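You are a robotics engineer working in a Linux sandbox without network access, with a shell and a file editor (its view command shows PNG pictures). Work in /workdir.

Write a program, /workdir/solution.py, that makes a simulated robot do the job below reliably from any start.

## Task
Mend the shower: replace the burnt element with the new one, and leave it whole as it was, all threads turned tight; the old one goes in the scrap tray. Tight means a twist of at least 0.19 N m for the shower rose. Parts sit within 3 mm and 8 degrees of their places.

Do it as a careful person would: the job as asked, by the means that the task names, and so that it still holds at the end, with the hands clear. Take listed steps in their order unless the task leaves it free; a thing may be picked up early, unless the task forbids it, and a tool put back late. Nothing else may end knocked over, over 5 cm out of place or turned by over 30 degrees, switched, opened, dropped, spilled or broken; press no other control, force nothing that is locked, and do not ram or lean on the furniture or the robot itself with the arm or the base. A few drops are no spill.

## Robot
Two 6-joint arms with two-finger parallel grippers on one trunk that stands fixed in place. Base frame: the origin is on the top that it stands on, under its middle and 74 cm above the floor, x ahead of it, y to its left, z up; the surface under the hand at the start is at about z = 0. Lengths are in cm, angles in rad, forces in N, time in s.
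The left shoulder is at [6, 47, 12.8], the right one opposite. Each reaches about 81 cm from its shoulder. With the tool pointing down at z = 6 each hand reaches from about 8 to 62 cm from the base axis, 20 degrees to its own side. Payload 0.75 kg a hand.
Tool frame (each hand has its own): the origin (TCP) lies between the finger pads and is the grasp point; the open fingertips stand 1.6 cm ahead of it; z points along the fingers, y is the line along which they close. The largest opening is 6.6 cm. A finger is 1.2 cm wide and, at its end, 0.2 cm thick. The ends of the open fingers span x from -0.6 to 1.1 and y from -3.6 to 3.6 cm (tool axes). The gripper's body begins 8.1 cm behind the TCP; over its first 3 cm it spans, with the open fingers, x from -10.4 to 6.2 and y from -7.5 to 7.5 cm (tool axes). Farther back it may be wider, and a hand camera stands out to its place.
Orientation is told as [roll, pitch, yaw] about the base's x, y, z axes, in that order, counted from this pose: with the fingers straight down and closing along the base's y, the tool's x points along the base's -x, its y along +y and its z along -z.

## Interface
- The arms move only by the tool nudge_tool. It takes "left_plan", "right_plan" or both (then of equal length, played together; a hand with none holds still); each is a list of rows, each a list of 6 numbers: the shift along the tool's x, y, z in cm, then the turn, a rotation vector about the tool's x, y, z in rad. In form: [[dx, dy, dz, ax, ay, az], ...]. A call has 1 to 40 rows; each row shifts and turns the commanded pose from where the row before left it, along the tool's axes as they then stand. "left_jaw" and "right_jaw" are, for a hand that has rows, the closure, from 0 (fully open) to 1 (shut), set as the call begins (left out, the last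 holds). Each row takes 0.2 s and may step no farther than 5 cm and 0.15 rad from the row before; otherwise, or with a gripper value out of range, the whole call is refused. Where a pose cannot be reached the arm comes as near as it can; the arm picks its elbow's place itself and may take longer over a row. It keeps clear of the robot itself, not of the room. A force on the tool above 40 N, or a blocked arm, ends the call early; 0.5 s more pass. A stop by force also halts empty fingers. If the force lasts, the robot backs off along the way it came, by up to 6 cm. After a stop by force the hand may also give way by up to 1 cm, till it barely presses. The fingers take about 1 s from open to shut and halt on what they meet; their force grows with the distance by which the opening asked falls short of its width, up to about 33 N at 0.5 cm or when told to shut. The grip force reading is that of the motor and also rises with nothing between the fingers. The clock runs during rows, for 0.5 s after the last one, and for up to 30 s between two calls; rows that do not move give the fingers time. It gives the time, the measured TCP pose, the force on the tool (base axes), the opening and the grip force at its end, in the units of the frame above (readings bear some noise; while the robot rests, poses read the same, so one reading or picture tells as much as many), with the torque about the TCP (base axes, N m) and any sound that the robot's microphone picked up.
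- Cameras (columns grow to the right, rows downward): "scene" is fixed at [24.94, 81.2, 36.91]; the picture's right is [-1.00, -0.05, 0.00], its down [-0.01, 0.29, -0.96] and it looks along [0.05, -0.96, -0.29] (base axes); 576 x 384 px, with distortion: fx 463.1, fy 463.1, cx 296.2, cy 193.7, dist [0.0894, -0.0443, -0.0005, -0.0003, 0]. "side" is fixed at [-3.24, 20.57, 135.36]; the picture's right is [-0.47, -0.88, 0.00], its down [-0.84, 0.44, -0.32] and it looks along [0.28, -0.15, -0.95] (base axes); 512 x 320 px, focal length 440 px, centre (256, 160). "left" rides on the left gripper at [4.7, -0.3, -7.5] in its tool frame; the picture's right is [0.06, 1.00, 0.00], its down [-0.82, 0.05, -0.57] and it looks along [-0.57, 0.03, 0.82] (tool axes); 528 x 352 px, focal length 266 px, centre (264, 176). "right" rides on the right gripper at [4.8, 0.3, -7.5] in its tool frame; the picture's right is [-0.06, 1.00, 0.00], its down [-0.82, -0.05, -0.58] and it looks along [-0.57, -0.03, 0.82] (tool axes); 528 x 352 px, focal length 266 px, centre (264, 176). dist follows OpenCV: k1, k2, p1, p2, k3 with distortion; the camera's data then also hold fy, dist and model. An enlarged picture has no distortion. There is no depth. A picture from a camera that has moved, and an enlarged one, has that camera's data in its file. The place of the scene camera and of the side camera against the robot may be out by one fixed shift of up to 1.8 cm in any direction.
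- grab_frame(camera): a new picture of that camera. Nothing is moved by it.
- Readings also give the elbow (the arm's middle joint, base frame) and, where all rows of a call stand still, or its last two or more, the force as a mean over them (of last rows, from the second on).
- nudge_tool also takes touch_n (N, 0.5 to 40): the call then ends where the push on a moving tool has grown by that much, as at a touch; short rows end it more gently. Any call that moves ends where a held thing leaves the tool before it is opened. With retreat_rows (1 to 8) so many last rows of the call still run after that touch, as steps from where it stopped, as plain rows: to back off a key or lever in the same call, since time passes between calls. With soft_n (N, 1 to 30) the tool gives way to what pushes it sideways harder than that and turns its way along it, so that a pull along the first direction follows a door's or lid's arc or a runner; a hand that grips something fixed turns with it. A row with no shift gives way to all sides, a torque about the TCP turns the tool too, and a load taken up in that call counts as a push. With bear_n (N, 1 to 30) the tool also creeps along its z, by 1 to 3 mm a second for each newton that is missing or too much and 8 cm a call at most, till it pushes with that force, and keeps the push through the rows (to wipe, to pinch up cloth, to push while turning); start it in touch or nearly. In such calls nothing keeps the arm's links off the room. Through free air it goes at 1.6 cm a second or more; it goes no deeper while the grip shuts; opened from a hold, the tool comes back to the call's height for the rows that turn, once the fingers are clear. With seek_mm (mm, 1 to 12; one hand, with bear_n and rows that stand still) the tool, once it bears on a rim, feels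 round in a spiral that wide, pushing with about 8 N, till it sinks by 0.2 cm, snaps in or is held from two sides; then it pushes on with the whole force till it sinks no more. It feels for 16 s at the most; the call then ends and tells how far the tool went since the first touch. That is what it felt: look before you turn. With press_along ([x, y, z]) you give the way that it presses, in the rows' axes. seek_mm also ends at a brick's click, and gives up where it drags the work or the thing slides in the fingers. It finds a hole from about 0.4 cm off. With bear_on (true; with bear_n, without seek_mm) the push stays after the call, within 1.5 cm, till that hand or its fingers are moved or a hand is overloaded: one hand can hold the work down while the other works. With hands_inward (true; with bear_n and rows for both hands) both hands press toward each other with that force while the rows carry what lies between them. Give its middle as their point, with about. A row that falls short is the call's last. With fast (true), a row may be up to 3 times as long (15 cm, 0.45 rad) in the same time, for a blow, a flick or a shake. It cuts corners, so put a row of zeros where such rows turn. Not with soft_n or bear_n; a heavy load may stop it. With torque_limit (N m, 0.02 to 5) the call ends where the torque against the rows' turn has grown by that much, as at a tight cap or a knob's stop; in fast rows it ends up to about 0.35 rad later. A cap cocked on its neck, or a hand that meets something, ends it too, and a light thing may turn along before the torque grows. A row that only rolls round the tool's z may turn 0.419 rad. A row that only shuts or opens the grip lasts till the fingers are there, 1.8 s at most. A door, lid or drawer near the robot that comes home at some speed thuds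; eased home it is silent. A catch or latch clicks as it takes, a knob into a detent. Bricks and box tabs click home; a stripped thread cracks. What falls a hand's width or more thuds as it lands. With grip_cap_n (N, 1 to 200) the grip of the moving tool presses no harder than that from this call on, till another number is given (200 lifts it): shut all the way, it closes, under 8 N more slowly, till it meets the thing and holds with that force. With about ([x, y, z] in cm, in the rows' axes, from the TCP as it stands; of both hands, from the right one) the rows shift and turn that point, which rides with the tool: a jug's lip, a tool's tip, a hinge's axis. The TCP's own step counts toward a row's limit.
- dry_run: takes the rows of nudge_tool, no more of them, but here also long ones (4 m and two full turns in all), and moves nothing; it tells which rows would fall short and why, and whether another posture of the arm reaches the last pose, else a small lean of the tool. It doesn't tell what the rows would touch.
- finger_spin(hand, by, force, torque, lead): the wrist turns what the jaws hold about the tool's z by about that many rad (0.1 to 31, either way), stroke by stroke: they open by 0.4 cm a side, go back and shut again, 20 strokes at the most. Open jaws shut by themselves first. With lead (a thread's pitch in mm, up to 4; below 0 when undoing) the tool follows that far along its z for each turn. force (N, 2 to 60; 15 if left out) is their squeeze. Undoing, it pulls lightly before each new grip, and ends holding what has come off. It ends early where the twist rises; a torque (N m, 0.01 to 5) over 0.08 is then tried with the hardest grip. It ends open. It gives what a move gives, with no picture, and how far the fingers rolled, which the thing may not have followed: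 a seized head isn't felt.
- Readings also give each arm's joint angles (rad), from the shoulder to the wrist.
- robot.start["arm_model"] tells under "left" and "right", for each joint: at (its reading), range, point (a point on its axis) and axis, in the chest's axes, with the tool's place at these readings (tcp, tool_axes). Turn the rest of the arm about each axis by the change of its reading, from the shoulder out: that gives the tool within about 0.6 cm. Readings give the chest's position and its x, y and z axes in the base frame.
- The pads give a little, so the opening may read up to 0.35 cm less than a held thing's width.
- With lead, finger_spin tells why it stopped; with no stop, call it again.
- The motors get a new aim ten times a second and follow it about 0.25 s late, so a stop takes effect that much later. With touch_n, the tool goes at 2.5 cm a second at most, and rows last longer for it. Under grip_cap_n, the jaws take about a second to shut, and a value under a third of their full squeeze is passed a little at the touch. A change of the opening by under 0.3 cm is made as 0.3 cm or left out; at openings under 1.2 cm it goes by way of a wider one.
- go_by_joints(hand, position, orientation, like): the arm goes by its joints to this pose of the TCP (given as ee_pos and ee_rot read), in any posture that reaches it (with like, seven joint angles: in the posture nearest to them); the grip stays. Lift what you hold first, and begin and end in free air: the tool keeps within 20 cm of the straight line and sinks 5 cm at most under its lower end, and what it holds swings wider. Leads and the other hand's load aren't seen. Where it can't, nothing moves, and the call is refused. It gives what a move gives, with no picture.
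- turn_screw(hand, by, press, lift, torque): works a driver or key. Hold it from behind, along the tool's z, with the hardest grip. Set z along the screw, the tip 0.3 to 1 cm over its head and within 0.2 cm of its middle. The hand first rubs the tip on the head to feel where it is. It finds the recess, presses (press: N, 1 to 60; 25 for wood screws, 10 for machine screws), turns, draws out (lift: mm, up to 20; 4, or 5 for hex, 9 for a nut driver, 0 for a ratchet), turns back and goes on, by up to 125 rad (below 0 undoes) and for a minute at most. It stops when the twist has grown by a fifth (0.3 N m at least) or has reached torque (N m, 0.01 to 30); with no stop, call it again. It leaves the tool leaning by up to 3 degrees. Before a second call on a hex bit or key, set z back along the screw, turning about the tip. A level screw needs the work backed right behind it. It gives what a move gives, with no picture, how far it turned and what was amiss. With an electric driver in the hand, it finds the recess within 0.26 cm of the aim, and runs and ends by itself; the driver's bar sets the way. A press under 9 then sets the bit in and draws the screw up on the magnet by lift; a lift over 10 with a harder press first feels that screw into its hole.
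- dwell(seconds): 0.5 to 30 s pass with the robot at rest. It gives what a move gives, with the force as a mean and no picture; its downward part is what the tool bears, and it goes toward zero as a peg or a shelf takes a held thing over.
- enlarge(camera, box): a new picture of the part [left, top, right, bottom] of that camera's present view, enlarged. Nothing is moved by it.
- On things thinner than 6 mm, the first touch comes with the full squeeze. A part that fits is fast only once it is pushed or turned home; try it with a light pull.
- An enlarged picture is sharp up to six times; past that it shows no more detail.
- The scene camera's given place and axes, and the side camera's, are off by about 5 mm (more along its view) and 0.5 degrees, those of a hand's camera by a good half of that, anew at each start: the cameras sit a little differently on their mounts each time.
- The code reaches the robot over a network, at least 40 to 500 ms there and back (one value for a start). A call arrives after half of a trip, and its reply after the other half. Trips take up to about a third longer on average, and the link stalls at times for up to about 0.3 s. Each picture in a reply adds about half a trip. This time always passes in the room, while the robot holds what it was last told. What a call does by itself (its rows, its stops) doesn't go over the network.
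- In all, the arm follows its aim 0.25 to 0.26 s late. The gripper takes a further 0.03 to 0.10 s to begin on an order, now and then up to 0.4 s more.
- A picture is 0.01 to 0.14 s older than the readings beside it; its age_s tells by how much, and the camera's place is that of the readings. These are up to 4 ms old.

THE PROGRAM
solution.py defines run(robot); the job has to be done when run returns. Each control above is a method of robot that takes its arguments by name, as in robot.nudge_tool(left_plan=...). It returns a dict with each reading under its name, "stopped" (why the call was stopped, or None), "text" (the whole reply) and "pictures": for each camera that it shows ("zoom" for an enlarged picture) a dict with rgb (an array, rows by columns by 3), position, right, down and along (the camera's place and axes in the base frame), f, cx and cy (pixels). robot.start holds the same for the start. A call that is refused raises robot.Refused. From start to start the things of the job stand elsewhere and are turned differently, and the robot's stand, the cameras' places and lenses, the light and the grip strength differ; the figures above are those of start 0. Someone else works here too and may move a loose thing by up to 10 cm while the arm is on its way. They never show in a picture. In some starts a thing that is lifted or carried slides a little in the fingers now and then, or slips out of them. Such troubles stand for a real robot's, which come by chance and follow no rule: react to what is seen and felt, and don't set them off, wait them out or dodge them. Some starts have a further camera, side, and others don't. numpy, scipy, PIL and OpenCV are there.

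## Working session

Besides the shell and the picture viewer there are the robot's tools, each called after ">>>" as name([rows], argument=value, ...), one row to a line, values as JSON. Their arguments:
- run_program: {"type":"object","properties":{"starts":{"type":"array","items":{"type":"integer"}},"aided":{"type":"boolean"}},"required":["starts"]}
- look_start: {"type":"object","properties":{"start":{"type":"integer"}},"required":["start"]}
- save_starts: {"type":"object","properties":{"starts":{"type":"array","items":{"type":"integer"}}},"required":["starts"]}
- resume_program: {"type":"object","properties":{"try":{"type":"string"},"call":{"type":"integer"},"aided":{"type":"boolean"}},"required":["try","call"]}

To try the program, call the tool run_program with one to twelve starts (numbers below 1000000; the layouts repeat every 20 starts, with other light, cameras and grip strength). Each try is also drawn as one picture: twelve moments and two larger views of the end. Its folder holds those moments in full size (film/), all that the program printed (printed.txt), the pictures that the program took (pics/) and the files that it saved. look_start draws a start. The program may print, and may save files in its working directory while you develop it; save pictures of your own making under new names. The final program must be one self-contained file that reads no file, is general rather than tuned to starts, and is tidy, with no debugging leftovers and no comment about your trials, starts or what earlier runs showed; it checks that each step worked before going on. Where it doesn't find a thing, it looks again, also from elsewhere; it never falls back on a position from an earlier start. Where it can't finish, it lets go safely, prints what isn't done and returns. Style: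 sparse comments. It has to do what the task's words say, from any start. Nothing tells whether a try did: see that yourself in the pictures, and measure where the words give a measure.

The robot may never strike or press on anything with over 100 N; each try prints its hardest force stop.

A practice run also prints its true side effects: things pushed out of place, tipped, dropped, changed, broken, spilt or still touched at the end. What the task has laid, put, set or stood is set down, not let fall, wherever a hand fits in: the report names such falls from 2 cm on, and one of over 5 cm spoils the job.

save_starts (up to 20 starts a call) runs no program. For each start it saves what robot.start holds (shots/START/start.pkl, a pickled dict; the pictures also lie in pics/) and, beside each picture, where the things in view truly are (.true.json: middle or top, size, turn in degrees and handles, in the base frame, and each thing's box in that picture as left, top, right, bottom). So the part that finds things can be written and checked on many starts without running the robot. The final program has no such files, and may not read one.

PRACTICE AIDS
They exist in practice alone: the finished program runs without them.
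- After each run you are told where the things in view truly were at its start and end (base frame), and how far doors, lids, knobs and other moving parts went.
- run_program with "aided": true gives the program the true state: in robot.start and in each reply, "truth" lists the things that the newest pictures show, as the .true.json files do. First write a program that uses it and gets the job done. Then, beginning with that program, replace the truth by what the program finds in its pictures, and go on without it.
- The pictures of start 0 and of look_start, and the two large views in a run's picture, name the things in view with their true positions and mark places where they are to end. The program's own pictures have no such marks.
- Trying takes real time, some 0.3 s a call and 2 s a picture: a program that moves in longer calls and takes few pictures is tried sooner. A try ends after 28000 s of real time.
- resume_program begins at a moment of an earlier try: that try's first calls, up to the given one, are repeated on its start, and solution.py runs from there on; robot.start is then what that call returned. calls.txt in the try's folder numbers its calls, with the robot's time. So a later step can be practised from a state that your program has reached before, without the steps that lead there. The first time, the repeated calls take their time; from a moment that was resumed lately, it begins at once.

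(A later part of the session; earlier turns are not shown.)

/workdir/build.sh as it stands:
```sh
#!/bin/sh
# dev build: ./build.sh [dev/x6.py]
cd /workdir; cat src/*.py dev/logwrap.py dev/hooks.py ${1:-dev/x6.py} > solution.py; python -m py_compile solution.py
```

```bash
cd /workdir && cat src/h_job.py
```

```text
# ---------------------------------------------------------------- handling

BACK = frame(-4.5 * Z)
CUP_LEAN, PULL_LEAN, PICK_LEAN = 0.35, 0.87, 0.6
ELEMENT_TOP = PEDESTAL_TOP + CORE[-1][1]


def grasp_upright(height, azimuth, lean):
    """A grasp of a standing thing at this height above its foot."""
    return lambda pose: frame(apply(pose, height * Z), turn_onto(Z, pose[:3, 2]) @ tool_axes(azimuth, lean))


def grasp_lying(thing, lean, bank=0.0, flip=True, aside=0.0):
    """A grasp of a lying thing, leaning toward its foot, with the fingertips just above what it lies on."""
    def grasp(pose):
        foot = heading(-pose[:3, 2])
        axes = rot(level(foot) * bank) @ tool_axes(foot, lean, np.pi * flip)
        tips = hand_points(thing.width + 1.5)[len(HOUSING):] @ axes[2]
        contact = apply(pose, min(thing.hold, thing.high[2] - 1) * Z) + aside * level(foot + np.pi / 2)
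        return frame(contact + axes[:, 2] * min((0.23 - thing.width / 2 - tips.min()) / axes[2, 2], 0), axes)
    return grasp


class Handler(Bench):
    """Picks, carries, sets down, pulls out and pushes home."""

    def take(self, arm, thing, grasp, opening=FULL_OPENING):
        """Goes to the thing, looks once more, and shuts the fingers on it."""
        self.use(arm).travel(grasp(thing.pose) @ BACK)
        if thing in self.seated:
            self.see_shower(arm)
        elif not self.spot(arm, thing, [[thing.pose]], 1.5):
            raise Lost(thing)
        pose = grasp(thing.pose)
        if opening < FULL_OPENING:
            arm.open(opening)
        for stop, stride in ((pose @ frame(-2.2 * Z), 1.2), (pose, 0.8)):
            arm.slide(stop, stride)
            arm.settle(stop, 0.11, 4)
        self.shut_on(arm, thing)

    def shut_on(self, arm, thing):
        if not -0.5 < arm.shut() - thing.width < 0.25:
            self.let_go(arm, thing.width + 1.2)
            raise Lost(thing)
        thing.grip = inv(arm.pose) @ thing.pose
        thing.grip[1, 3] -= apply(thing.grip, thing.hold * Z)[1]
        arm.held = thing
        self.record(thing, None)

    def loosen(self, arm, opening=FULL_OPENING):
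        if arm.held:
            self.record(arm.held, arm.pose @ arm.held.grip)
        arm.held = None
        arm.open(opening)

    def let_go(self, arm, opening=FULL_OPENING):
        """Opens the fingers and draws back along them."""
        self.loosen(arm, opening)
        arm.slide(arm.pose @ BACK, 1.2)
        arm.open()

    def lift(self, arm, height):
        arm.slide(shifted(arm.pose, height * Z))
        self.check_grip(arm)

    def check_grip(self, arm):
        """Measures how the thing sits in the fingers, in which it may have slid or swung."""
        thing = arm.held
        view = arm.look(apply(arm.pose @ thing.grip, thing.points), 6)
        spread = [0.4] * 3 + [0.06, 0.06, 0.001 if thing.round else 0.1]
        fit = locate(view, thing.shape, [arm.pose @ thing.grip], 1.0, spread)
        if fit.support < 0.65:
            swung = [arm.pose @ frame(axes=rot(Y * swing)) @ thing.grip for swing in (0.15, -0.15, 0.35, -0.35)]
            other = locate(view, thing.shape, swung, 1.5, spread)
            fit = other if other.support > fit.support + 0.12 else fit
        if fit.support > 0.5:
            thing.grip = inv(arm.pose) @ fit.pose
        return fit.support > 0.5

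    def holding_at(self, arm, pose):
        """The tool's pose that puts what it holds in this pose."""
        return pose @ inv(arm.held.grip)

    def set_down(self, arm, pose):
        """Sets what the hand holds on the table in this pose, and lets go."""
        arm.travel(shifted(self.holding_at(arm, pose), 2.5 * Z))
        if arm.held.round:
            self.check_grip(arm)
        arm.slide(shifted(self.holding_at(arm, pose), -0.15 * Z), 0.9)
        self.let_go(arm, arm.held.width + 1.5)

    def free_places(self, near, least, roomy):
        """Places on the table with at least that much room round them, roomy ones not far from near first."""
        places = lattice((12, -46, 0), (50, 24, 0), 2)[::2]
        room = self.table.room_around()(places)
        for name in ['behind', 'body'] + [thing.name for thing in self.things if thing.pose is not None]:
            room = np.minimum(room, self.room.solids[name](places + Z))
        merit = np.minimum(room, roomy) - 0.2 * np.linalg.norm(places - near, axis=1)
        return [places[i] for i in np.argsort(-merit) if room[i] > least]

    def park(self, arm):
        """Sets the held thing on a free spot beside the shower: the rose and the cup upright, an element flat."""
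        thing = arm.held
        axes = (arm.pose @ thing.grip)[:3, :3]
        rest = frame(axes=turn_onto(axes[:, 2], Z) @ axes)
        if not thing.round:
            rest = frame(0.95 * Z, turn_onto(axes[:, 2], level(heading(axes[:, 2] + (arm.pose[:3, 0] - arm.pose[:3, 2]) / 4))) @ axes)
        for turn in (0, 0.8, -0.8, 1.6, -1.6, 3.1):
            for place in self.free_places(apply(self.shower, -20 * Y), thing.high[0] + 2, thing.high[0] + 7):
                pose = frame(place, rot(Z * turn)) @ rest
                if all(arm.reaches(shifted(self.holding_at(arm, pose), z * Z), 1, 0.3, but=['table']) for z in (0, 6)):
                    return self.set_down(arm, pose)
        raise Trouble(f'no room to set the {thing.name} down')

    def can_take(self, arm, thing, pose, gap, margin):
        clear = dict(opening=thing.width + 1.5, but=['table', 'left', 'right', thing.name])
        return arm.reaches(pose, gap, margin, **clear) and arm.reaches(pose @ BACK, gap, margin, **clear)

    def plain_grasp(self, thing):
        """The arm, grasp and opening that pick a lying thing with the most room."""
        choices = []
        for arm, flip, lean, bank in itertools.product((self.right, self.left), (0, 1), (0, 0.2, -0.2, 0.4, -0.4),
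                                                       (0, 0.2, -0.2)):
            if self.can_take(arm, thing, grasp_lying(thing, lean, bank, flip)(thing.pose), None, 0.05):
                for spare, aside in ((1.5, 0), (0.8, 0), (0.8, 0.25), (0.8, -0.25)):
                    grasp = grasp_lying(thing, lean, bank, flip, aside)
                    q = arm.joints_for(grasp(thing.pose))
                    gap = arm.gap(q, thing.width + spare, ['table', 'left', 'right', thing.name])
                    merit = (2 * min(gap, 0.8) + 2 * min(arm.chain.margin(q), 0.4) + 0.3 * (spare + (arm is self.right))
                             - 0.5 * abs(lean) - 2 * abs(bank) - 0.3 * abs(aside))
                    choices.append((merit, arm, grasp, thing.width + spare))
        if not choices:
            raise Trouble(f'the {thing.name} is out of reach')
        return max(choices, key=lambda choice: choice[0])[1:]

    def relay(self, thing, taker, lean):
        """Lays a lying thing where the taker can pick it with this lean, or else at all."""
        arm, grasp, opening = self.plain_grasp(thing)
        middle, grip = apply(thing.pose, thing.middle), inv(grasp(thing.pose)) @ thing.pose
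        flat = min(thing.resting(np.zeros(3))[-1], key=lambda rest: angle_between(rest[:3, 2], thing.pose[:3, 2]))
        flat = frame(flat[:3, 3], turn_onto(thing.pose[:3, 2], flat[:3, 2]) @ thing.pose[:3, :3])
        for wanted, margin in ((grasp_lying(thing, lean), 0.4), (grasp_lying(thing, 0), 0.2)):
            for place in self.free_places(middle, thing.size.max() / 2 + 2, 9):
                for turn in sorted(np.arange(-5, 7) * np.pi / 6, key=abs):
                    pose = frame(place, rot(Z * turn)) @ flat
                    if (self.can_take(taker, thing, wanted(pose), 2, margin)
                            and self.can_take(arm, thing, pose @ inv(grip), 1.5, 0.15)):
                        self.take(arm, thing, grasp, opening)
                        arm.slide(shifted(arm.pose, 3.5 * Z))
                        self.set_down(arm, pose)
                        if not self.inspect(thing, place + Z, 2, [arm]):
                            raise Lost(thing)
                        return
        raise Trouble(f'no place to lay the {thing.name}')

    def pick_lying(self, arm, thing, lean):
        """Picks a lying thing with the fingers leaning toward its foot, after laying it to suit if need be."""
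        grasp = grasp_lying(thing, lean)
        for _ in range(3):
            if self.can_take(arm, thing, grasp(thing.pose), 0.8, 0.12):
                self.take(arm, thing, grasp, thing.width + 1.5)
                return self.lift(arm, 4)
            self.relay(thing, arm, lean)
        raise Trouble(f'the {thing.name} cannot be picked up')

    def pull(self, arm, steps):
        """Pulls straight up, harder step by step; tells whether the hand rose."""
        start = arm.pose[2, 3]
        for _ in range(steps):
            going = arm.shift(0.35 * Z)
            if arm.pose[2, 3] > start + 0.55:
                return True
            if not going:
                break
        arm.ease()
        return False

    def force(self, arm, direction, done):
        """Presses harder step by step, with no sideways load, until done() holds."""
        for step, pace in ((3, 0.1), (6, 0.3), (14, 1.0)):
            for _ in range(int(33 / step)):
                if done() or not arm.push(direction * step, pace):
                    break
            if done():
                return True
            arm.ease()
        return False

    def pull_out(self, arm, clear):
        """Pulls the held part out of its seat, straight up by clear."""
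        part, start = arm.held, arm.pose
        if not (self.pull(arm, 9) or self.force(arm, Z, lambda: arm.pose[2, 3] > start[2, 3] + 0.7)):
            self.let_go(arm, part.width + 1.4)
            raise Trouble(f'the {part.name} does not come out')
        self.seated.remove(part)
        risen = arm.pose[2, 3] - start[2, 3]
        for height in (risen + 0.3, max(clear, risen + 0.6)):
            arm.slide(shifted(start, height * Z))
        self.check_grip(arm)

    def measure(self, arm, seat):
        """How the held part stands off its seat, from fresh pictures of both."""
        self.check_grip(arm)
        self.see_shower(arm, arm.look(apply(self.shower, ring(5.3, NECK_TOP, 16)[:, :3])))
        return offset(seat, arm.pose @ arm.held.grip)

    def enter(self, arm, seat, heights, mouth, within):
        """Brings the held part down over its seat and into it, mouth being the height at which it enters."""
        def over(height):
            return self.holding_at(arm, shifted(seat, height * Z))

        arm.travel(over(heights[0]))
        for height in heights:
            arm.slide(over(height))
            self.measure(arm, seat)
        for _ in range(10):
            for _ in range(3):
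                arm.settle(over(mouth + 0.22), 0.8 * within, 8)
                if length(self.measure(arm, seat)[:2]) < within:
                    break
            arm.slide(over(mouth - 0.5), 0.4)
            if self.measure(arm, seat)[2] < mouth - 0.25:
                arm.slide(over(0.15), 0.3)
                return
            arm.slide(shifted(arm.pose, 0.35 * Z))
        raise Trouble(f'the {arm.held.name} does not go into its seat')

    def fit(self, arm, seat, heights, mouth, within):
        """Puts the held part in its seat and pushes it home till it snaps."""
        part = arm.held
        arm.sound = None
        self.enter(arm, seat, heights, mouth, within)
        if arm.sound == 'pop' and self.seated:
            self.seated[-1].done = False
            raise Trouble(f'the {self.seated[-1].name} came loose')
        arm.sound = None
        self.force(arm, -Z, lambda: arm.sound == 'snap')
        arm.ease(0.6)
        off = self.measure(arm, seat)
        self.let_go(arm, part.width + 1.4)
        self.seated.append(part)
        self.record_shower()
        part.done = arm.sound == 'snap' and abs(off[2]) < 0.3
        if not part.done:
            raise Trouble(f'the {part.name} did not snap home')


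# ---------------------------------------------------------------- the job

STROKE, PITCH, TURNS, TIGHT = 2.7, 0.2, 3.05, 0.45


class Job(Handler):

    def over_cup(self, arm):
        """The pose in which the held rose is clear above the cup, leaning no more than the reach asks for."""
        place = apply(self.shower, (FLOOR + CUP[-1][1] + self.rose.hold + 2) * Z)
        for lean in (0, 0.1, 0.2, 0.3):
            pose = frame(place, tool_axes(arm.facing(place), lean))
            if arm.reaches(pose, margin=0.3):
                return pose
        raise Trouble('the shower is out of reach')

    def rose_over(self, arm, height):
        """The tool's pose that holds the rose upright at this height above its seat."""
        axes = (arm.pose @ self.rose.grip)[:3, :3]
        return self.holding_at(arm, frame(apply(self.shower, (SEAT + height) * Z), turn_onto(axes[:, 2], Z) @ axes))

    def grip_rose(self, arm, roll):
        """Rolls the open hand to this angle and takes the rose by its knob."""
        rose = self.rose
        arm.roll_to(roll)
        self.record(rose, shifted(self.shower @ rose.seat, np.clip(self.undone, 0, TURNS) * PITCH * Z))
        arm.settle(frame(apply(rose.pose, rose.hold * Z), turn_onto(arm.pose[:3, 2], -Z) @ arm.pose[:3, :3]), 0.12, 5)
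        self.shut_on(arm, rose)

    def turn_rose(self, arm, roll, **options):
        start = arm.roll
        free = arm.roll_to(roll, **options)
        self.undone -= (arm.roll - start) / (2 * np.pi)
        return free

    def take_rose_off(self):
        arm, rose = self.use(self.right), self.rose
        above = grasp_upright(rose.hold + self.undone * PITCH, arm.facing(rose.pose[:3, 3]), 0)(self.shower @ rose.seat)
        arm.travel(above @ frame(-3.5 * Z))
        self.see_shower(arm)
        arm.slide(above)
        self.see_shower(arm)
        for _ in range(8):
            self.grip_rose(arm, STROKE)
            self.turn_rose(arm, -STROKE)
            if self.undone > TURNS and self.pull(arm, 4):
                break
            arm.ease()
            self.loosen(arm)
        else:
            raise Trouble('the rose does not come off')
        self.seated.remove(rose)
        self.undone = TURNS
        arm.slide(self.rose_over(arm, 3))
        arm.roll_to(0)
        self.check_grip(arm)
        arm.slide(self.over_cup(arm))
        self.park(arm)

    def cup_grasp(self):
        return grasp_upright(self.cup.hold, self.right.facing(self.shower[:3, 3]), CUP_LEAN)

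    def take_cup_off(self):
        self.take(self.right, self.cup, self.cup_grasp())
        self.pull_out(self.right, ELEMENT_TOP - FLOOR + 1.5)
        self.park(self.right)

    def in_tray(self, thing):
        place = apply(inv(self.tray.pose) @ thing.pose, thing.middle)
        return bool(in_box(place, TRAY[0] + [1, 1, -1], TRAY[1] - [1, 1, 0]))

    def over_tray(self, arm):
        """The tool's pose that lays the held element on the tray's floor, as flat as the hand allows."""
        thing, place = arm.held, self.tray.pose[:3, 3]
        body = apply(thing.grip, lattice((-0.6, -1.3, -PIN_LENGTH), (0.6, 1.3, CORE[-1][1]), 9))
        lowest, middle = np.vstack([body, hand_points(3.3)[len(HOUSING):]]), apply(thing.grip, thing.middle)
        turns = [tool_axes(arm.facing(place) + swing, lean)
                 for swing in (0, 0.5, -0.5, 1, -1, 1.6, -1.6) for lean in (-0.45, -0.3, 0, 0.3)]
        poses = [frame([*(place - axes @ middle)[:2], TRAY_FLOOR + 0.1 - (lowest @ axes[2]).min()], axes) for axes in turns]
        for pose in sorted(poses, key=lambda pose: round(apply(pose, middle)[2], 1)):
            if all(arm.reaches(shifted(pose, z * Z), 1, 0.1, but=['table', 'unseen', self.tray.name]) for z in (0, 8)):
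                return pose
        raise Trouble('the scrap tray is out of reach')

    def check_tray(self, arm):
        if not self.inspect(self.tray, self.tray.last_seen, 2, [arm]):
            self.find(self.tray)

    def scrap_burnt(self):
        arm, burnt = self.left, self.burnt
        if self.tray.pose is None:
            self.find(self.tray)
        if burnt in self.seated:
            middle = apply(self.shower, 9 * Z)
            if self.visit(arm, middle, 20, arm.facing(middle), 1.1):
                self.see_shower(arm)
            self.take(arm, burnt, grasp_upright(burnt.hold + 0.5, arm.facing(middle), PULL_LEAN), 4.2)
            self.pull_out(arm, 3.5)
        elif not self.in_tray(burnt):
            self.pick_lying(arm, burnt, 0.3)
        if arm.held:
            self.check_tray(arm)
            self.check_grip(arm)
            pose = self.over_tray(arm)
            self.use(arm).travel(shifted(pose, 8 * Z))
            arm.slide(pose, 1.5)
            self.let_go(arm, 3.3)
            self.check_tray(arm)
        burnt.done = self.in_tray(burnt)
        if not burnt.done:
            raise Lost(burnt)

    def fit_new(self):
        arm, new = self.right, self.new
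        azimuth = heading(self.shower[:3, 0]) + np.pi * (self.shower[:3, 0] @ level(arm.facing(self.shower[:3, 3])) < 0)
        if new in self.seated:
            self.take(arm, new, grasp_upright(new.hold, azimuth, np.pi / 2 - PICK_LEAN), 3.4)
            self.pull_out(arm, 3.5)
        else:
            if new.pose is None:
                self.find(new)
            self.pick_lying(arm, new, PICK_LEAN)
        seats = [self.shower @ new.seat @ frame(axes=rot(Z * turn)) for turn in (0, np.pi)]
        seat = max(seats, key=lambda seat: self.holding_at(arm, seat)[:3, 2] @ level(azimuth))
        self.fit(arm, seat, (3.5, 1.8), PIN_LENGTH, 0.075)

    def stand_up(self, thing):
        if not thing.upright:
            self.pick_lying(self.right, thing, PICK_LEAN)
            self.park(self.right)

    def put_cup_back(self):
        arm, cup = self.right, self.cup
        self.stand_up(cup)
        self.take(arm, cup, self.cup_grasp())
        self.lift(arm, 3)
        self.fit(arm, self.shower @ cup.seat, (ELEMENT_TOP - FLOOR + 1.5, 4, 2.3), PEDESTAL_TOP - FLOOR, 0.1)

    def start_thread(self, arm):
        """Lowers the held rose over the cup onto the thread."""
        arm.travel(self.over_cup(arm))
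        self.check_grip(arm)
        arm.sound = None
        arm.slide(self.rose_over(arm, 3))
        self.check_grip(arm)
        self.see_shower(arm)
        arm.roll_to(-STROKE)
        arm.settle(self.rose_over(arm, 3), 0.15, 3)
        arm.slide(self.rose_over(arm, 1.5))
        self.check_grip(arm)
        arm.settle(self.rose_over(arm, 1.5), 0.11, 6)
        arm.slide(self.rose_over(arm, 0.7), 0.4)
        arm.push(-5 * Z)
        self.seated.append(self.rose)
        self.undone = TURNS

    def put_rose_back(self):
        arm, rose = self.right, self.rose
        self.stand_up(rose)
        self.take(arm, rose, grasp_upright(rose.hold, arm.facing(rose.pose[:3, 3]), 0))
        self.lift(arm, 3)
        self.start_thread(arm)
        while all(self.turn_rose(arm, roll, pace=0.6, torque_limit=0.2) and arm.torque[2] < 0.25 for roll in (0, STROKE)):
            arm.ease()
            self.loosen(arm)
            if self.undone < -2:
                self.undone = TURNS
                raise Trouble('the thread of the rose does not take')
            self.grip_rose(arm, -STROKE)
        cocked = self.undone > 0.6
        for _ in range(0 if cocked else 25):
            arm.command([arm.aim + np.eye(6)[5] * 0.015 * arm.chain.roll_sense], rest=3)
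            if arm.torque[2] > TIGHT:
                break
        tight = not cocked and arm.torque[2] > TIGHT
        self.let_go(arm)
        self.undone = max(self.undone, 0)
        self.record_shower()
        self.cup.done = arm.sound != 'pop'
        rose.done = tight and self.cup.done and self.rose_sits(arm)
        if not rose.done:
            raise Trouble('the rose is not tight on its seat')

    def rose_sits(self, arm):
        """Whether a picture shows the rose down on the shower's body."""
        middle = apply(self.shower, 8 * Z)
        for swing in (0, 0.5, -0.5):
            if self.visit(arm, middle, 24, arm.facing(middle) + swing, 1.0):
                view = arm.look()
                self.see_shower(arm, view)
                base = fit_outline(view, BASE_SHAPE + ROSE_SHAPE.blank().at(self.rose.seat), self.shower, [0.1] * 3 + [0.005] * 3)
                rose = locate(view, ROSE_SHAPE, [base.pose @ self.rose.seat], 1, [0.1, 0.1, 0.5, 0.05, 0.05, 0.001])
                off = offset(base.pose @ self.rose.seat, rose.pose)
                print('rose off', off, base.support, rose.support)
                if rose.support > 0.6 and abs(off[2]) < 0.3 and length(off[3:5]) < 0.08:
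                    return True
        return False

    def next_step(self):
        """What is to do next, as the things stand: a description and the method."""
        for part, step in ((self.rose, self.take_rose_off), (self.cup, self.take_cup_off)):
            if part in self.seated and not part.done:
                return step
        steps = ((self.burnt, self.scrap_burnt), (self.new, self.fit_new),
                 (self.cup, self.put_cup_back), (self.rose, self.put_rose_back))
        return next((step for part, step in steps if not part.done), None)

    def free_hands(self):
        for arm in (self.left, self.right):
            if arm.held in self.seated:
                self.let_go(arm, arm.held.width + 1.4)
                self.record_shower()
            elif arm.held:
                if self.over_shower(arm.pose[:3, 3], 3):
                    arm.slide(shifted(arm.pose, 6 * Z))
                self.park(arm)
            elif arm.opening < FULL_OPENING - 0.3:
                self.let_go(arm, 0)

    def regain(self, thing):
        """Finds a lost thing; one that stands in the shower counts as seated, though not fast."""
        if thing in self.seated:
            self.seated.remove(thing)
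        self.find(thing)
        if thing.upright and self.over_shower(thing.pose[:3, 3], -2):
            self.seated.append(thing)

    def mend(self):
        self.undone, lost = 0.0, None
        self.survey()
        for troubles_left in range(9, -1, -1):
            try:
                self.free_hands()
                if lost:
                    self.regain(lost)
                    lost = None
                while self.next_step():
                    self.next_step()()
                return self.rest(self.right)
            except Trouble as trouble:
                print('trouble:', trouble, len(self.right.robot.calls))
                lost = getattr(trouble, 'thing', lost)
                if not troubles_left:
                    raise
```

```bash
cd /workdir && cat dev/logwrap.py dev/hooks.py dev/x6.py dev/x7.py dev/replay.py dev/show.py dev/tr.py dev/lib.py
```

```text
# ---- dev only
import pickle, time as _time
np.set_printoptions(precision=3, suppress=True, linewidth=200)
class Logged:
    def __init__(s, robot):
        s._r = robot; s.start = robot.start; s.Refused = robot.Refused; s.calls = []; s.notes = []
    def __getattr__(s, name):
        def call(**kw):
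            r = getattr(s._r, name)(**kw); s.calls.append((name, kw, {k: v for k, v in r.items() if k != 'text' or 'pictures' not in r or not r['pictures']})); return r
        return call
    def note(s, **kw): s.notes.append(dict(kw, n=len(s.calls)))
    def save(s): pickle.dump(dict(start=s.start, calls=s.calls, notes=s.notes), open('log.pkl', 'wb'))
def resumed(robot, run, n):
    import glob
    L = pickle.load(open(sorted(glob.glob(f'/workdir/runs/{run}*/log.pkl'), key=len)[0], 'rb')); robot.start = L['start']; robot.calls = L['calls'][:n]
    bias, room = Bias(), Room(); arms = []
    for h in ('left', 'right'):
        a = Arm(robot, h, bias, room); C = a.read
        for name, kw, r in L['calls'][:n]:
            if h + '_ee_pos' in r and name != 'grab_frame' and name != 'enlarge':
                a.take(r)
                for row in kw.get(h + '_plan', []): C = C @ twist(np.array(row))
                if r['stopped'] and h + '_plan' in kw: C = a.read
        a.aim = a.chain.refine(C, a.q); a.heard.clear(); arms.append(a)
    return arms
def st(a,tag): print(tag,a.pose[:3,3],'tilt',a.pose[:2,2],'q6 %.2f'%a.q[5],'lag',np.round(1000*(a.aim-a.q)).astype(int),'F',np.round(a.force).astype(int),'Tz',a.torque[2],'w',a.opening,(a.stopped or '')[:90],a.heard or ''); a.heard.clear()
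def run(robot):
    robot=Logged(robot)
    try: explore(robot)
    finally: robot.save()
_look = Arm.look
def look(self, points=None, border=12):
    v = _look(self, points, border)
    import inspect; tag = inspect.stack()[1].function
    self.robot.note(tag=tag, pose=v.pose, tool=self.pose, opening=float(self.opening), S=self.bias.shower, hand=self.hand,
                    held=self.held and (self.held.name, self.held.grip)); return v
Arm.look = look
_locate = locate
def locate(view, model, poses, reach, spread, keep=4, prior=None):
    import inspect; f = _locate(view, model, poses, reach, spread, keep, prior); fr = inspect.stack()[1]
    loc = fr.frame.f_locals; name = loc['thing'].name if 'thing' in loc else ''
    LOG.append(f"{len(ROBOT.calls)} {fr.function} {name} sup {f.support:.2f} n {f.count} at {f.pose[:3,3].round(2)} off {offset(poses[0], f.pose).round(3) if len(poses) == 1 else ''}")
    if ROBOT.notes and 'pose' in ROBOT.notes[-1]: ROBOT.notes[-1].setdefault('fits', []).append((fr.function, name, f.pose, f.support, outline(view, model, f.pose)[1]))
    return f
LOG = []
def log(*a): LOG.append(f'{len(ROBOT.calls)} ' + ' '.join(map(str, a)))
def run(robot):
    global ROBOT
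    ROBOT = robot = Logged(robot); t0 = _time.time()
    try: explore(robot)
    finally:
        robot.save(); open('trace.txt', 'w').write('\n'.join(LOG) + '\n'); print('real %.0f s' % (_time.time() - t0))
def _wrap(cls, name):
    f = getattr(cls, name)
    def g(self, *a, **k):
        if name not in ('check_grip', 'measure') and self.bias.shower is not None and not any('snap' in x and x['n'] == len(ROBOT.calls) for x in ROBOT.notes[-4:]): ROBOT.note(snap=snapshot(self), step=name)
        log('>', name, *[getattr(x, 'name', None) or getattr(x, 'hand', '') for x in a]); r = f(self, *a, **k)
        if r is not None and name in ('measure', 'force', 'check_grip', 'pull', 'inspect'): log('<', name, np.round(np.asarray(r, float), 3), (untwist(a[0].held.grip).round(3) if name == 'check_grip' else ''))
        return r
    setattr(cls, name, g)
for _n in dir(Job):
    if _n in ('take', 'let_go', 'set_down', 'park', 'force', 'pull_out', 'measure', 'enter', 'push_home', 'relay', 'lay_in_tray', 'find', 'sweep', 'inspect', 'grip_rose', 'check_grip', 'regain', 'free_hands', 'fit', 'pull', 'pick_lying', 'start_thread', 'check_tray', 'stand_up', 'rose_sits') or _n.startswith(('take_', 'put_', 'scrap_', 'fit_')): _wrap(Job, _n)
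_take = Arm.take
def take(self, reply):
    _take(self, reply)
    if self.stopped or reply.get('heard'): log('!!', self.hand, (self.stopped or '')[:110], reply.get('heard') or '', self.force, self.opening)
Arm.take = take

# snapshots: state at each wrapped step, for resume_program
def snapshot(J):
    arms = {a.hand: {k: (v.name if isinstance(v, Thing) else v) for k, v in a.__dict__.items() if k not in ('robot', 'bias', 'room', 'chain', 'reply')} for a in (J.left, J.right)}
    plain = {k: v for k, v in J.__dict__.items() if isinstance(v, (float, int, bool, np.ndarray)) or k == 'blobs'}
    return pickle.dumps(dict(arms=arms, shower=J.bias.shower, sight=[(s[0].hand,) + tuple(s[1:]) for s in J.bias.sightings], plain=plain,
                things={t.name: (t.pose, t.grip, t.last_seen, t.done) for t in J.things}, seated=[t.name for t in J.seated], busy=J.busy and J.busy.hand, bare=np.packbits(J.table.bare)))
def restored(robot, run, n):
    import glob
    L = pickle.load(open(sorted(glob.glob(f'/workdir/runs/{run}*/log.pkl'), key=len)[0], 'rb')); robot.start = L['start']; robot.calls = L['calls'][:n]
    robot.notes = [x for x in L['notes'] if x['n'] <= n]
    S = pickle.loads([x for x in L['notes'] if x['n'] == n and 'snap' in x][0]['snap']); J = Job(robot); T = {t.name: t for t in J.things}
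    for a in (J.left, J.right):
        a.__dict__.update(S['arms'][a.hand]); a.held = T.get(a.held); a.sound = getattr(a, 'sound', None)
    J.__dict__.update(S['plain']); J.bias.shower = S['shower']; J.bias.sightings = [(getattr(J, s[0]),) + s[1:] for s in S['sight']]; J.bias.update()
    J.seated = [T[k] for k in S['seated']]; J.busy = S['busy'] and getattr(J, S['busy'])
    J.table.bare = np.unpackbits(S['bare'])[:J.table.bare.size].reshape(J.table.bare.shape) > 0
    for k, v in S['things'].items():
        J.record(T[k], v[0]); T[k].grip = v[1]
        if len(v) > 2: T[k].last_seen, T[k].done = v[2:]
    J.record_shower(); J.record_clutter()
    for a in (J.left, J.right):
        if a is not J.busy: a.stand()
    return J
def explore(robot):
    J=Job(robot)
    try: J.mend()
    except Trouble as t:
        print('GAVE UP', len(robot.calls), t); robot.note(snap=snapshot(J), step='trouble')
def explore(robot):
    J=restored(robot,'025',174); a=J.right; m=apply(J.shower,8.5*Z)
    for swing,tilt,d in [(0,.3,22),(.7,.6,20),(-.7,.6,20),(0,.7,14),(0,1.0,14),(.6,1.0,14),(-.6,1.1,15),(0,.4,13),(1.0,.8,14),(-1,.5,14),(0,1.2,24)]:
        if J.visit(a,m,d,a.facing(m)+swing,tilt):
            J.see_shower(a); J.see_shower(a,a.look(apply(J.shower,ring(4.8,NECK_TOP,16)[:,:3]),4))
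    m=apply(J.cup.pose,3*Z)
    for swing,tilt,d in [(0,.3,18),(.7,.7,16),(-.7,.9,16),(0,1.1,16)]:
        if J.visit(a,m,d,a.facing(m)+swing,tilt): J.spot(a,J.cup,[J.cup.pose],1)
# replay.py RUN : runs the dev build against the logged replies (only while the code makes the same calls), to add snapshots
import sys,pickle,os,glob
d=sorted(glob.glob(f'/workdir/runs/{sys.argv[1]}*'),key=len)[0]; L=pickle.load(open(d+'/log.pkl','rb'))
class R:
    start=L['start']; k=0
    class Refused(Exception): pass
    def __getattr__(s,name):
        def call(**kw):
            n,kw0,r=L['calls'][R.k]; R.k+=1; assert n==name,(R.k,n,name); return r
        return call
os.makedirs('/tmp/rp',exist_ok=True); os.chdir('/tmp/rp'); G={}; exec(compile(open('/workdir/solution.py').read(),'/workdir/solution.py','exec'),G); G['run'](R())
exec(open('/workdir/dev/lib.py').read())
# show.py RUN a b [cols w] : pictures between calls a and b with fits drawn
run=sys.argv[1]; a,b=int(sys.argv[2]),int(sys.argv[3]); L=pickle.load(open(f'/workdir/runs/{run}/log.pkl','rb')); ims=[]
for n in L['notes']:
    if a<=n['n']<=b and 'pose' in n and (len(sys.argv)<7 or n['tag'] in sys.argv[6:]):
        im=list(L['calls'][n['n']-1][2]['pictures'].values())[0]['rgb'].copy(); t=f"{n['n']} {n['hand'][0]} {n['tag']}"
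        fits=n.get('fits',[])[-3:]
        for (fn,name,pose,sup,px),col in zip(fits,[(255,0,255),(0,255,255),(255,255,0)]):
            t+=f' {sup:.2f}'
            for p in px: 
                u,v=np.rint(np.clip(p,-999,999)).astype(int)
                if 0<=u<im.shape[1] and 0<=v<im.shape[0]: im[v:v+2,u:u+2]=col
        ims.append(label(im,t))
sheet(ims,cols=int(sys.argv[4]) if len(sys.argv)>4 else 3,w=int(sys.argv[5]) if len(sys.argv)>5 else None)
exec(open('/workdir/dev/lib.py').read())
def trace(run,a,b,h='right'):
    L=load(run); st=L['start']; c=Chain(st['arm_model'][h],np.array(st['chest position'])); C=readpose(st,h); 
    for i,(name,kw,r) in enumerate(L['calls']):
        if name!='nudge_tool' or h+'_plan' not in kw: continue
        for row in kw[h+'_plan']: C=C@twist(np.array(row))
        T=readpose(r,h); q=np.array(r[h+'_joint angles'])[c.used]
        if a<=i<=b: print(i,len(kw[h+'_plan']),kw.get(h+'_jaw'),T[:3,3],'lag',np.round((c.refine(C,q)-c.refine(T,q))*1000).astype(int),'q6 %.2f'%q[5],np.round(r[h+'_contact_force']),r[h+'_ft_torque'][2],r[h+'_grip_width'],r.get('heard') or '',(r['stopped'] or '')[:300])
        if r['stopped']: C=T
if __name__=='__main__': trace(sys.argv[1],int(sys.argv[2]),int(sys.argv[3]),*sys.argv[4:])
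import glob, pickle, sys, os
src=''.join(open(f).read() for f in sorted(glob.glob('/workdir/src/*.py')))
exec(compile(src,'<src>','exec'))
np.set_printoptions(precision=3, suppress=True, linewidth=200)
def load(run): return pickle.load(open(sorted(glob.glob(f'/workdir/runs/{run}*/log.pkl'),key=len)[0],'rb'))
def readpose(r,h): return frame(r[h+'_ee_pos'], Rotation.from_euler('xyz', r[h+'_ee_rot']).as_matrix()@TOOL_DOWN)
def draw(view, model=None, pose=None, img=None, color=(255,0,255), k=1):
    if img is None:
        img=view.rgb.copy(); img[view.hidden]=img[view.hidden]//2+np.uint8([0,0,90])
        if k!=1: img=cv2.resize(img,None,fx=k,fy=k,interpolation=cv2.INTER_CUBIC)
    if model is not None:
        e,px,n,s=outline(view,model,pose)
        for p in px[view.shows(px)]: cv2.circle(img,(int(round((p[0]+.5)*k-.5)),int(round((p[1]+.5)*k-.5))),1 if k>1 else 0,color,-1); 
        if k==1:
            for p in px[view.shows(px)]: img[int(round(p[1])):int(round(p[1]))+2,int(round(p[0])):int(round(p[0]))+2]=color
    return img
def sheet(ims, out='/workdir/pics/m.png', cols=3, w=None):
    if w: ims=[cv2.resize(i,(w,int(w*2/3)),interpolation=cv2.INTER_AREA) for i in ims]
    h,w=max(i.shape[0] for i in ims),max(i.shape[1] for i in ims); rows=(len(ims)+cols-1)//cols
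    W=np.zeros((rows*h,cols*w,3),np.uint8)
    for k,i in enumerate(ims): W[k//cols*h:k//cols*h+i.shape[0],k%cols*w:k%cols*w+i.shape[1]]=i
    cv2.imwrite(out,W[...,::-1])
def label(img,t): 
    img=np.ascontiguousarray(img); cv2.putText(img,str(t),(4,16),0,0.5,(0,0,0),3); cv2.putText(img,str(t),(4,16),0,0.5,(255,255,0),1); return img
def mounts(L):
    out={}
    for s in L['shots']:
        if s['tag']=='finger' and s['box'] is not None and s['r'][s['cam']+'_grip_width']>6:
            h=s['cam']; v=View(s['pic']); v.pose=inv(readpose(s['r'],h))@v.pose; m=fingers_model(s['r'][h+'_grip_width'])
            p=search_outline(v,m,[np.eye(4)],0.9)[0]; f=fit_outline(v,m,p,[.4,.4,.4,.005,.005,.005],(20,12,8,5,3,2),prior=np.eye(4))
            out[h]=(v.pose,inv(f.pose)@v.pose,f.support)
    return out
def bundle(V, poses, maker, d, free, reaches, spread=(1,1,1,.08,.08,.08), sig=0.5):
    d=dict(d); d0=dict(d); poses=list(poses); pri=list(poses); spread=np.array(spread,float)
    for reach in reaches:
        data=[]
        for v,p in zip(V,poses):
            eye=apply(inv(p),v.pose[:3,3]); full=maker(d)(eye,False); e,f,n,w=match_edges(v,maker(d),p,reach)
            data.append((eye,cKDTree(full[:,:6]).query(e[:,:6])[1],f,n,w,len(full)))
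        for it in range(3):
            H=np.eye(len(free))/sig**2; g=np.array([d[k]-d0[k] for k in free])/sig**2; keep=[]; allm=[]
            for v,p,p0,(eye,idx,f,n,w,N) in zip(V,poses,pri,data):
                def miss(pts,x=np.zeros(6)): return ((v.project(apply(p@twist(x),pts))-f)*n).sum(1)
                def pts(dd):
                    E=maker(dd)(eye,False); return E[idx,:3] if len(E)==N else None
                P=pts(d)
                if P is None: keep.append(None); continue
                m=miss(P); Jp=np.array([miss(P,s)-m for s in np.eye(6)*1e-4]).T*1e4
                Jd=np.array([(lambda Q: miss(Q)-m if Q is not None else 0*m)(pts({**d,k:d[k]+1e-4})) for k in free]).T*1e4
                W=w/(1+(m/(.35*reach))**2)**2; allm.append(m[w>.4])
                A=Jp.T@(Jp*W[:,None])+np.diag(spread**-2); B=Jp.T@(Jd*W[:,None]); a=Jp.T@(W*m)+untwist(inv(p0)@p)/spread**2
                H+=Jd.T@(Jd*W[:,None])-B.T@np.linalg.solve(A,B); g+=Jd.T@(W*m)-B.T@np.linalg.solve(A,a); keep.append((A,B,a))
            dx=-np.linalg.solve(H,g)
            for k,x in zip(free,dx): d[k]+=x
            poses=[p if k is None else p@twist(-np.linalg.solve(k[0],k[2]+k[1]@dx)) for p,k in zip(poses,keep)]
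    print({k:round(float(d[k]),3) for k in free},'med',np.median(abs(np.concatenate(allm))))
    return d,poses
def noted_views(L,*tags):
    V=[]
    for n in L['notes']:
        if n.get('tag') in tags:
            name,kw,r=L['calls'][n['n']-1]; pic=list(r['pictures'].values())[0]
            v=View(pic,n['pose']); hide_fingers(v,n['tool'],n.get('opening',6.59)); v.n=n; V.append(v)
    return V
def offline(run,n):
    """The Job as it was at snapshot n, with no robot behind it."""
    G=globals()
    if 'restored' not in G: exec(open('/workdir/dev/logwrap.py').read()+open('/workdir/dev/hooks.py').read(),G)
    class R: start=None; Refused=Exception
    G['ROBOT']=r=G['Logged'](R()); return G['restored'](r,run,n)
```

```bash
cd /workdir && ./build.sh && echo built && ls runs | tail -5
```

```text
built
027_start3
027_start5
027_start6
027_start7
027_start8
```

>>> run_program(starts=[3,5,8,9,16,4,14,19], aided=true)

```text
start 3: the program ran to its end; ended at 802 s after 465 calls; force stops 0; side effects: none; picture: runs/028_start3/film.png
truly, at the start (base frame, cm): new element middle [19.6, 2.2, 1.0], turned -38.0 degrees; shower rose middle [36.5, -5.0, 11.1], turned -90.0 degrees; shower scrap top [36.5, 28.0, 0.4], turned -90.0 degrees; slotted block middle [35.0, 12.0, 0.8], turned -90.0 degrees; scrap tray middle [36.5, 28.0, 1.5], turned -90.0 degrees; shower leaflet middle [64.4, 1.3, 13.3], turned -99.0 degrees
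truly, at the end (base frame, cm): new element middle [36.5, -5.0, 10.5], turned 90.0 degrees; shower rose middle [36.5, -5.0, 11.1], turned 55.0 degrees; burnt element middle [36.4, 28.9, 1.4], turned -130.0 degrees; shower scrap top [36.5, 28.0, 0.4], turned -90.0 degrees; scrap tray middle [36.5, 28.0, 1.5], turned -90.0 degrees; slotted block middle [35.0, 12.0, 0.8], turned -90.0 degrees
rose off [-0.001  0.006  0.043  0.007 -0.007 -0.   ] 0.9354838709677419 0.936
real 574 s

start 5: the program ran to its end; ended at 880 s after 524 calls; force stops 0; side effects: none; picture: runs/028_start5/film.png
truly, at the start (base frame, cm): new element middle [37.8, 3.8, 1.0], turned 161.0 degrees; shower rose middle [26.5, -15.0, 11.1], turned -90.0 degrees; shower scrap top [26.5, 18.0, 0.4], turned -90.0 degrees; slotted block middle [25.0, 2.0, 0.8], turned -90.0 degrees; scrap tray middle [26.5, 18.0, 1.5], turned -90.0 degrees; shower leaflet middle [55.6, -11.2, 13.3], turned -86.0 degrees
truly, at the end (base frame, cm): new element middle [26.5, -15.0, 10.5], turned 90.0 degrees; shower rose middle [26.5, -15.0, 11.1], turned 78.0 degrees; burnt element middle [26.4, 17.6, 1.6], turned 120.0 degrees; shower scrap top [26.5, 18.0, 0.4], turned -90.0 degrees; scrap tray middle [26.5, 18.0, 1.5], turned -90.0 degrees; slotted block middle [25.0, 2.0, 0.8], turned -90.0 degrees; shower leaflet middle [55.6, -11.2, 13.3], turned -86.0 degrees
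trouble: the new element cannot be picked up 287
rose off [-0.018  0.004  0.032  0.006 -0.001  0.   ] 0.9056603773584906 0.896
real 642 s

start 8: the program ran to its end; ended at 755 s after 423 calls; force stops 0; side effects: none; picture: runs/028_start8/film.png
truly, at the start (base frame, cm): new element middle [45.8, 1.1, 1.0], turned 77.0 degrees; shower rose middle [36.5, -15.0, 11.1], turned -90.0 degrees; shower scrap top [36.5, 18.0, 0.4], turned -90.0 degrees; slotted block middle [35.0, 2.0, 0.8], turned -90.0 degrees; scrap tray middle [36.5, 18.0, 1.5], turned -90.0 degrees; shower leaflet middle [63.3, -21.2, 13.3], turned -95.0 degrees
truly, at the end (base frame, cm): new element middle [36.5, -15.0, 10.5], turned 89.0 degrees; heating cup middle [36.5, -15.0, 10.7], turned -90.0 degrees; shower rose middle [36.5, -15.0, 11.1], turned 91.0 degrees; burnt element middle [36.7, 18.2, 1.4], turned -143.0 degrees; shower scrap top [36.5, 18.0, 0.4], turned -90.0 degrees; scrap tray middle [36.5, 18.0, 1.5], turned -90.0 degrees; slotted block middle [35.0, 2.0, 0.8], turned -90.0 degrees; shower leaflet middle [63.3, -21.2, 13.3], turned -95.0 degrees
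rose off [ 0.015 -0.024  0.072  0.008 -0.014  0.   ] 0.9454545454545454 0.928
real 541 s

start 9: the program ran to its end; ended at 785 s after 475 calls; force stops 1, the hardest at 52 N; side effects: none; picture: runs/028_start9/film.png
truly, at the start (base frame, cm): new element middle [35.0, -5.0, 1.0], turned 99.0 degrees; shower rose middle [36.5, -15.0, 11.1], turned -90.0 degrees; shower scrap top [36.5, 18.0, 0.4], turned -90.0 degrees; shower leaflet middle [62.8, -19.8, 13.3], turned -86.0 degrees; scrap tray middle [36.5, 18.0, 1.5], turned -90.0 degrees; slotted block middle [35.0, 2.0, 0.8], turned -90.0 degrees
truly, at the end (base frame, cm): new element middle [36.5, -15.0, 10.5], turned 90.0 degrees; shower rose middle [36.5, -15.0, 11.1], turned 90.0 degrees; burnt element middle [37.2, 18.2, 1.4], turned -134.0 degrees; shower scrap top [36.5, 18.0, 0.4], turned -90.0 degrees; scrap tray middle [36.5, 18.0, 1.5], turned -90.0 degrees; slotted block middle [34.6, 3.0, 0.8], turned -86.0 degrees; shower leaflet middle [62.8, -19.8, 13.3], turned -86.0 degrees
trouble: lost the new element 225
rose off [-0.004 -0.011  0.049  0.007 -0.005  0.   ] 0.8888888888888888 0.8870967741935484
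real 582 s

start 16: the program ran to its end; ended at 757 s after 437 calls; force stops 0; side effects: none; picture: runs/028_start16/film.png
truly, at the start (base frame, cm): new element middle [34.4, -5.5, 1.0], turned 100.0 degrees; shower rose middle [36.5, -15.0, 11.1], turned -90.0 degrees; shower scrap top [36.5, 18.0, 0.4], turned -90.0 degrees; slotted block middle [35.0, 2.0, 0.8], turned -90.0 degrees; scrap tray middle [36.5, 18.0, 1.5], turned -90.0 degrees; shower leaflet middle [66.6, -17.4, 13.3], turned -88.0 degrees
truly, at the end (base frame, cm): new element middle [36.5, -15.0, 10.5], turned 89.0 degrees; shower rose middle [36.5, -15.0, 11.1], turned 91.0 degrees; burnt element middle [36.5, 17.4, 1.6], turned 135.0 degrees; shower scrap top [36.5, 18.0, 0.4], turned -90.0 degrees; scrap tray middle [36.5, 18.0, 1.5], turned -90.0 degrees; slotted block middle [35.0, 2.5, 0.8], turned -90.0 degrees
rose off [ 0.007 -0.021  0.115  0.012 -0.015  0.   ] 0.9272727272727272 0.8225806451612904
real 560 s

start 4: the program ran to its end; ended at 687 s after 415 calls; force stops 0; side effects: none; picture: runs/028_start4/film.png
truly, at the start (base frame, cm): new element middle [29.3, -6.2, 1.0], turned 88.0 degrees; shower rose middle [36.5, -15.0, 11.1], turned -90.0 degrees; shower scrap top [36.5, 18.0, 0.4], turned -90.0 degrees; slotted block middle [35.0, 2.0, 0.8], turned -90.0 degrees; shower leaflet middle [63.3, -10.7, 13.3], turned -95.0 degrees; scrap tray middle [36.5, 18.0, 1.5], turned -90.0 degrees
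truly, at the end (base frame, cm): new element middle [36.5, -15.0, 10.5], turned 90.0 degrees; shower rose middle [36.5, -15.0, 11.1], turned 92.0 degrees; burnt element middle [37.4, 18.3, 1.4], turned -136.0 degrees; shower scrap top [36.5, 18.0, 0.4], turned -90.0 degrees; scrap tray middle [36.5, 18.0, 1.5], turned -90.0 degrees; slotted block middle [35.0, 2.0, 0.8], turned -90.0 degrees
rose off [ 0.016 -0.002  0.055  0.009 -0.01   0.   ] 0.8909090909090909 0.912
real 510 s

start 14: the program ran to its end; ended at 775 s after 407 calls; force stops 0; side effects: none; picture: runs/028_start14/film.png
truly, at the start (base frame, cm): new element middle [12.2, -5.7, 1.0], turned 169.0 degrees; shower rose middle [26.5, -5.0, 11.1], turned -90.0 degrees; shower scrap top [26.5, 28.0, 0.4], turned -90.0 degrees; slotted block middle [25.0, 12.0, 0.8], turned -90.0 degrees; scrap tray middle [26.5, 28.0, 1.5], turned -90.0 degrees; shower leaflet middle [55.5, -1.6, 13.3], turned -90.0 degrees
truly, at the end (base frame, cm): new element middle [26.5, -5.0, 10.5], turned 90.0 degrees; shower rose middle [26.5, -5.0, 11.1], turned -148.0 degrees; burnt element middle [26.8, 27.2, 1.6], turned 143.0 degrees; shower scrap top [26.5, 28.0, 0.4], turned -90.0 degrees; scrap tray middle [26.5, 28.0, 1.5], turned -90.0 degrees; slotted block middle [25.0, 12.0, 0.8], turned -90.0 degrees
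rose off [-0.     0.009  0.025  0.009 -0.003 -0.   ] 0.9322033898305084 0.9435483870967742
real 571 s

start 19: the program ran to its end; ended at 738 s after 422 calls; force stops 0; side effects: none; picture: runs/028_start19/film.png
truly, at the start (base frame, cm): new element middle [29.1, 1.4, 1.0], turned -1.0 degrees; shower rose middle [36.5, -5.0, 11.1], turned -90.0 degrees; shower scrap top [36.5, 28.0, 0.4], turned -90.0 degrees; slotted block middle [35.0, 12.0, 0.8], turned -90.0 degrees; scrap tray middle [36.5, 28.0, 1.5], turned -90.0 degrees; shower leaflet middle [61.5, 1.8, 13.3], turned -84.0 degrees
truly, at the end (base frame, cm): new element middle [36.5, -5.0, 10.5], turned 90.0 degrees; shower rose middle [36.5, -5.0, 11.1], turned 86.0 degrees; burnt element middle [37.2, 28.7, 1.4], turned -125.0 degrees; shower scrap top [36.5, 28.0, 0.4], turned -90.0 degrees; scrap tray middle [36.5, 28.0, 1.5], turned -90.0 degrees; slotted block middle [35.0, 12.0, 0.8], turned -90.0 degrees
rose off [-0.005  0.004  0.042  0.006 -0.003  0.   ] 0.9047619047619048 0.872
real 542 s
```

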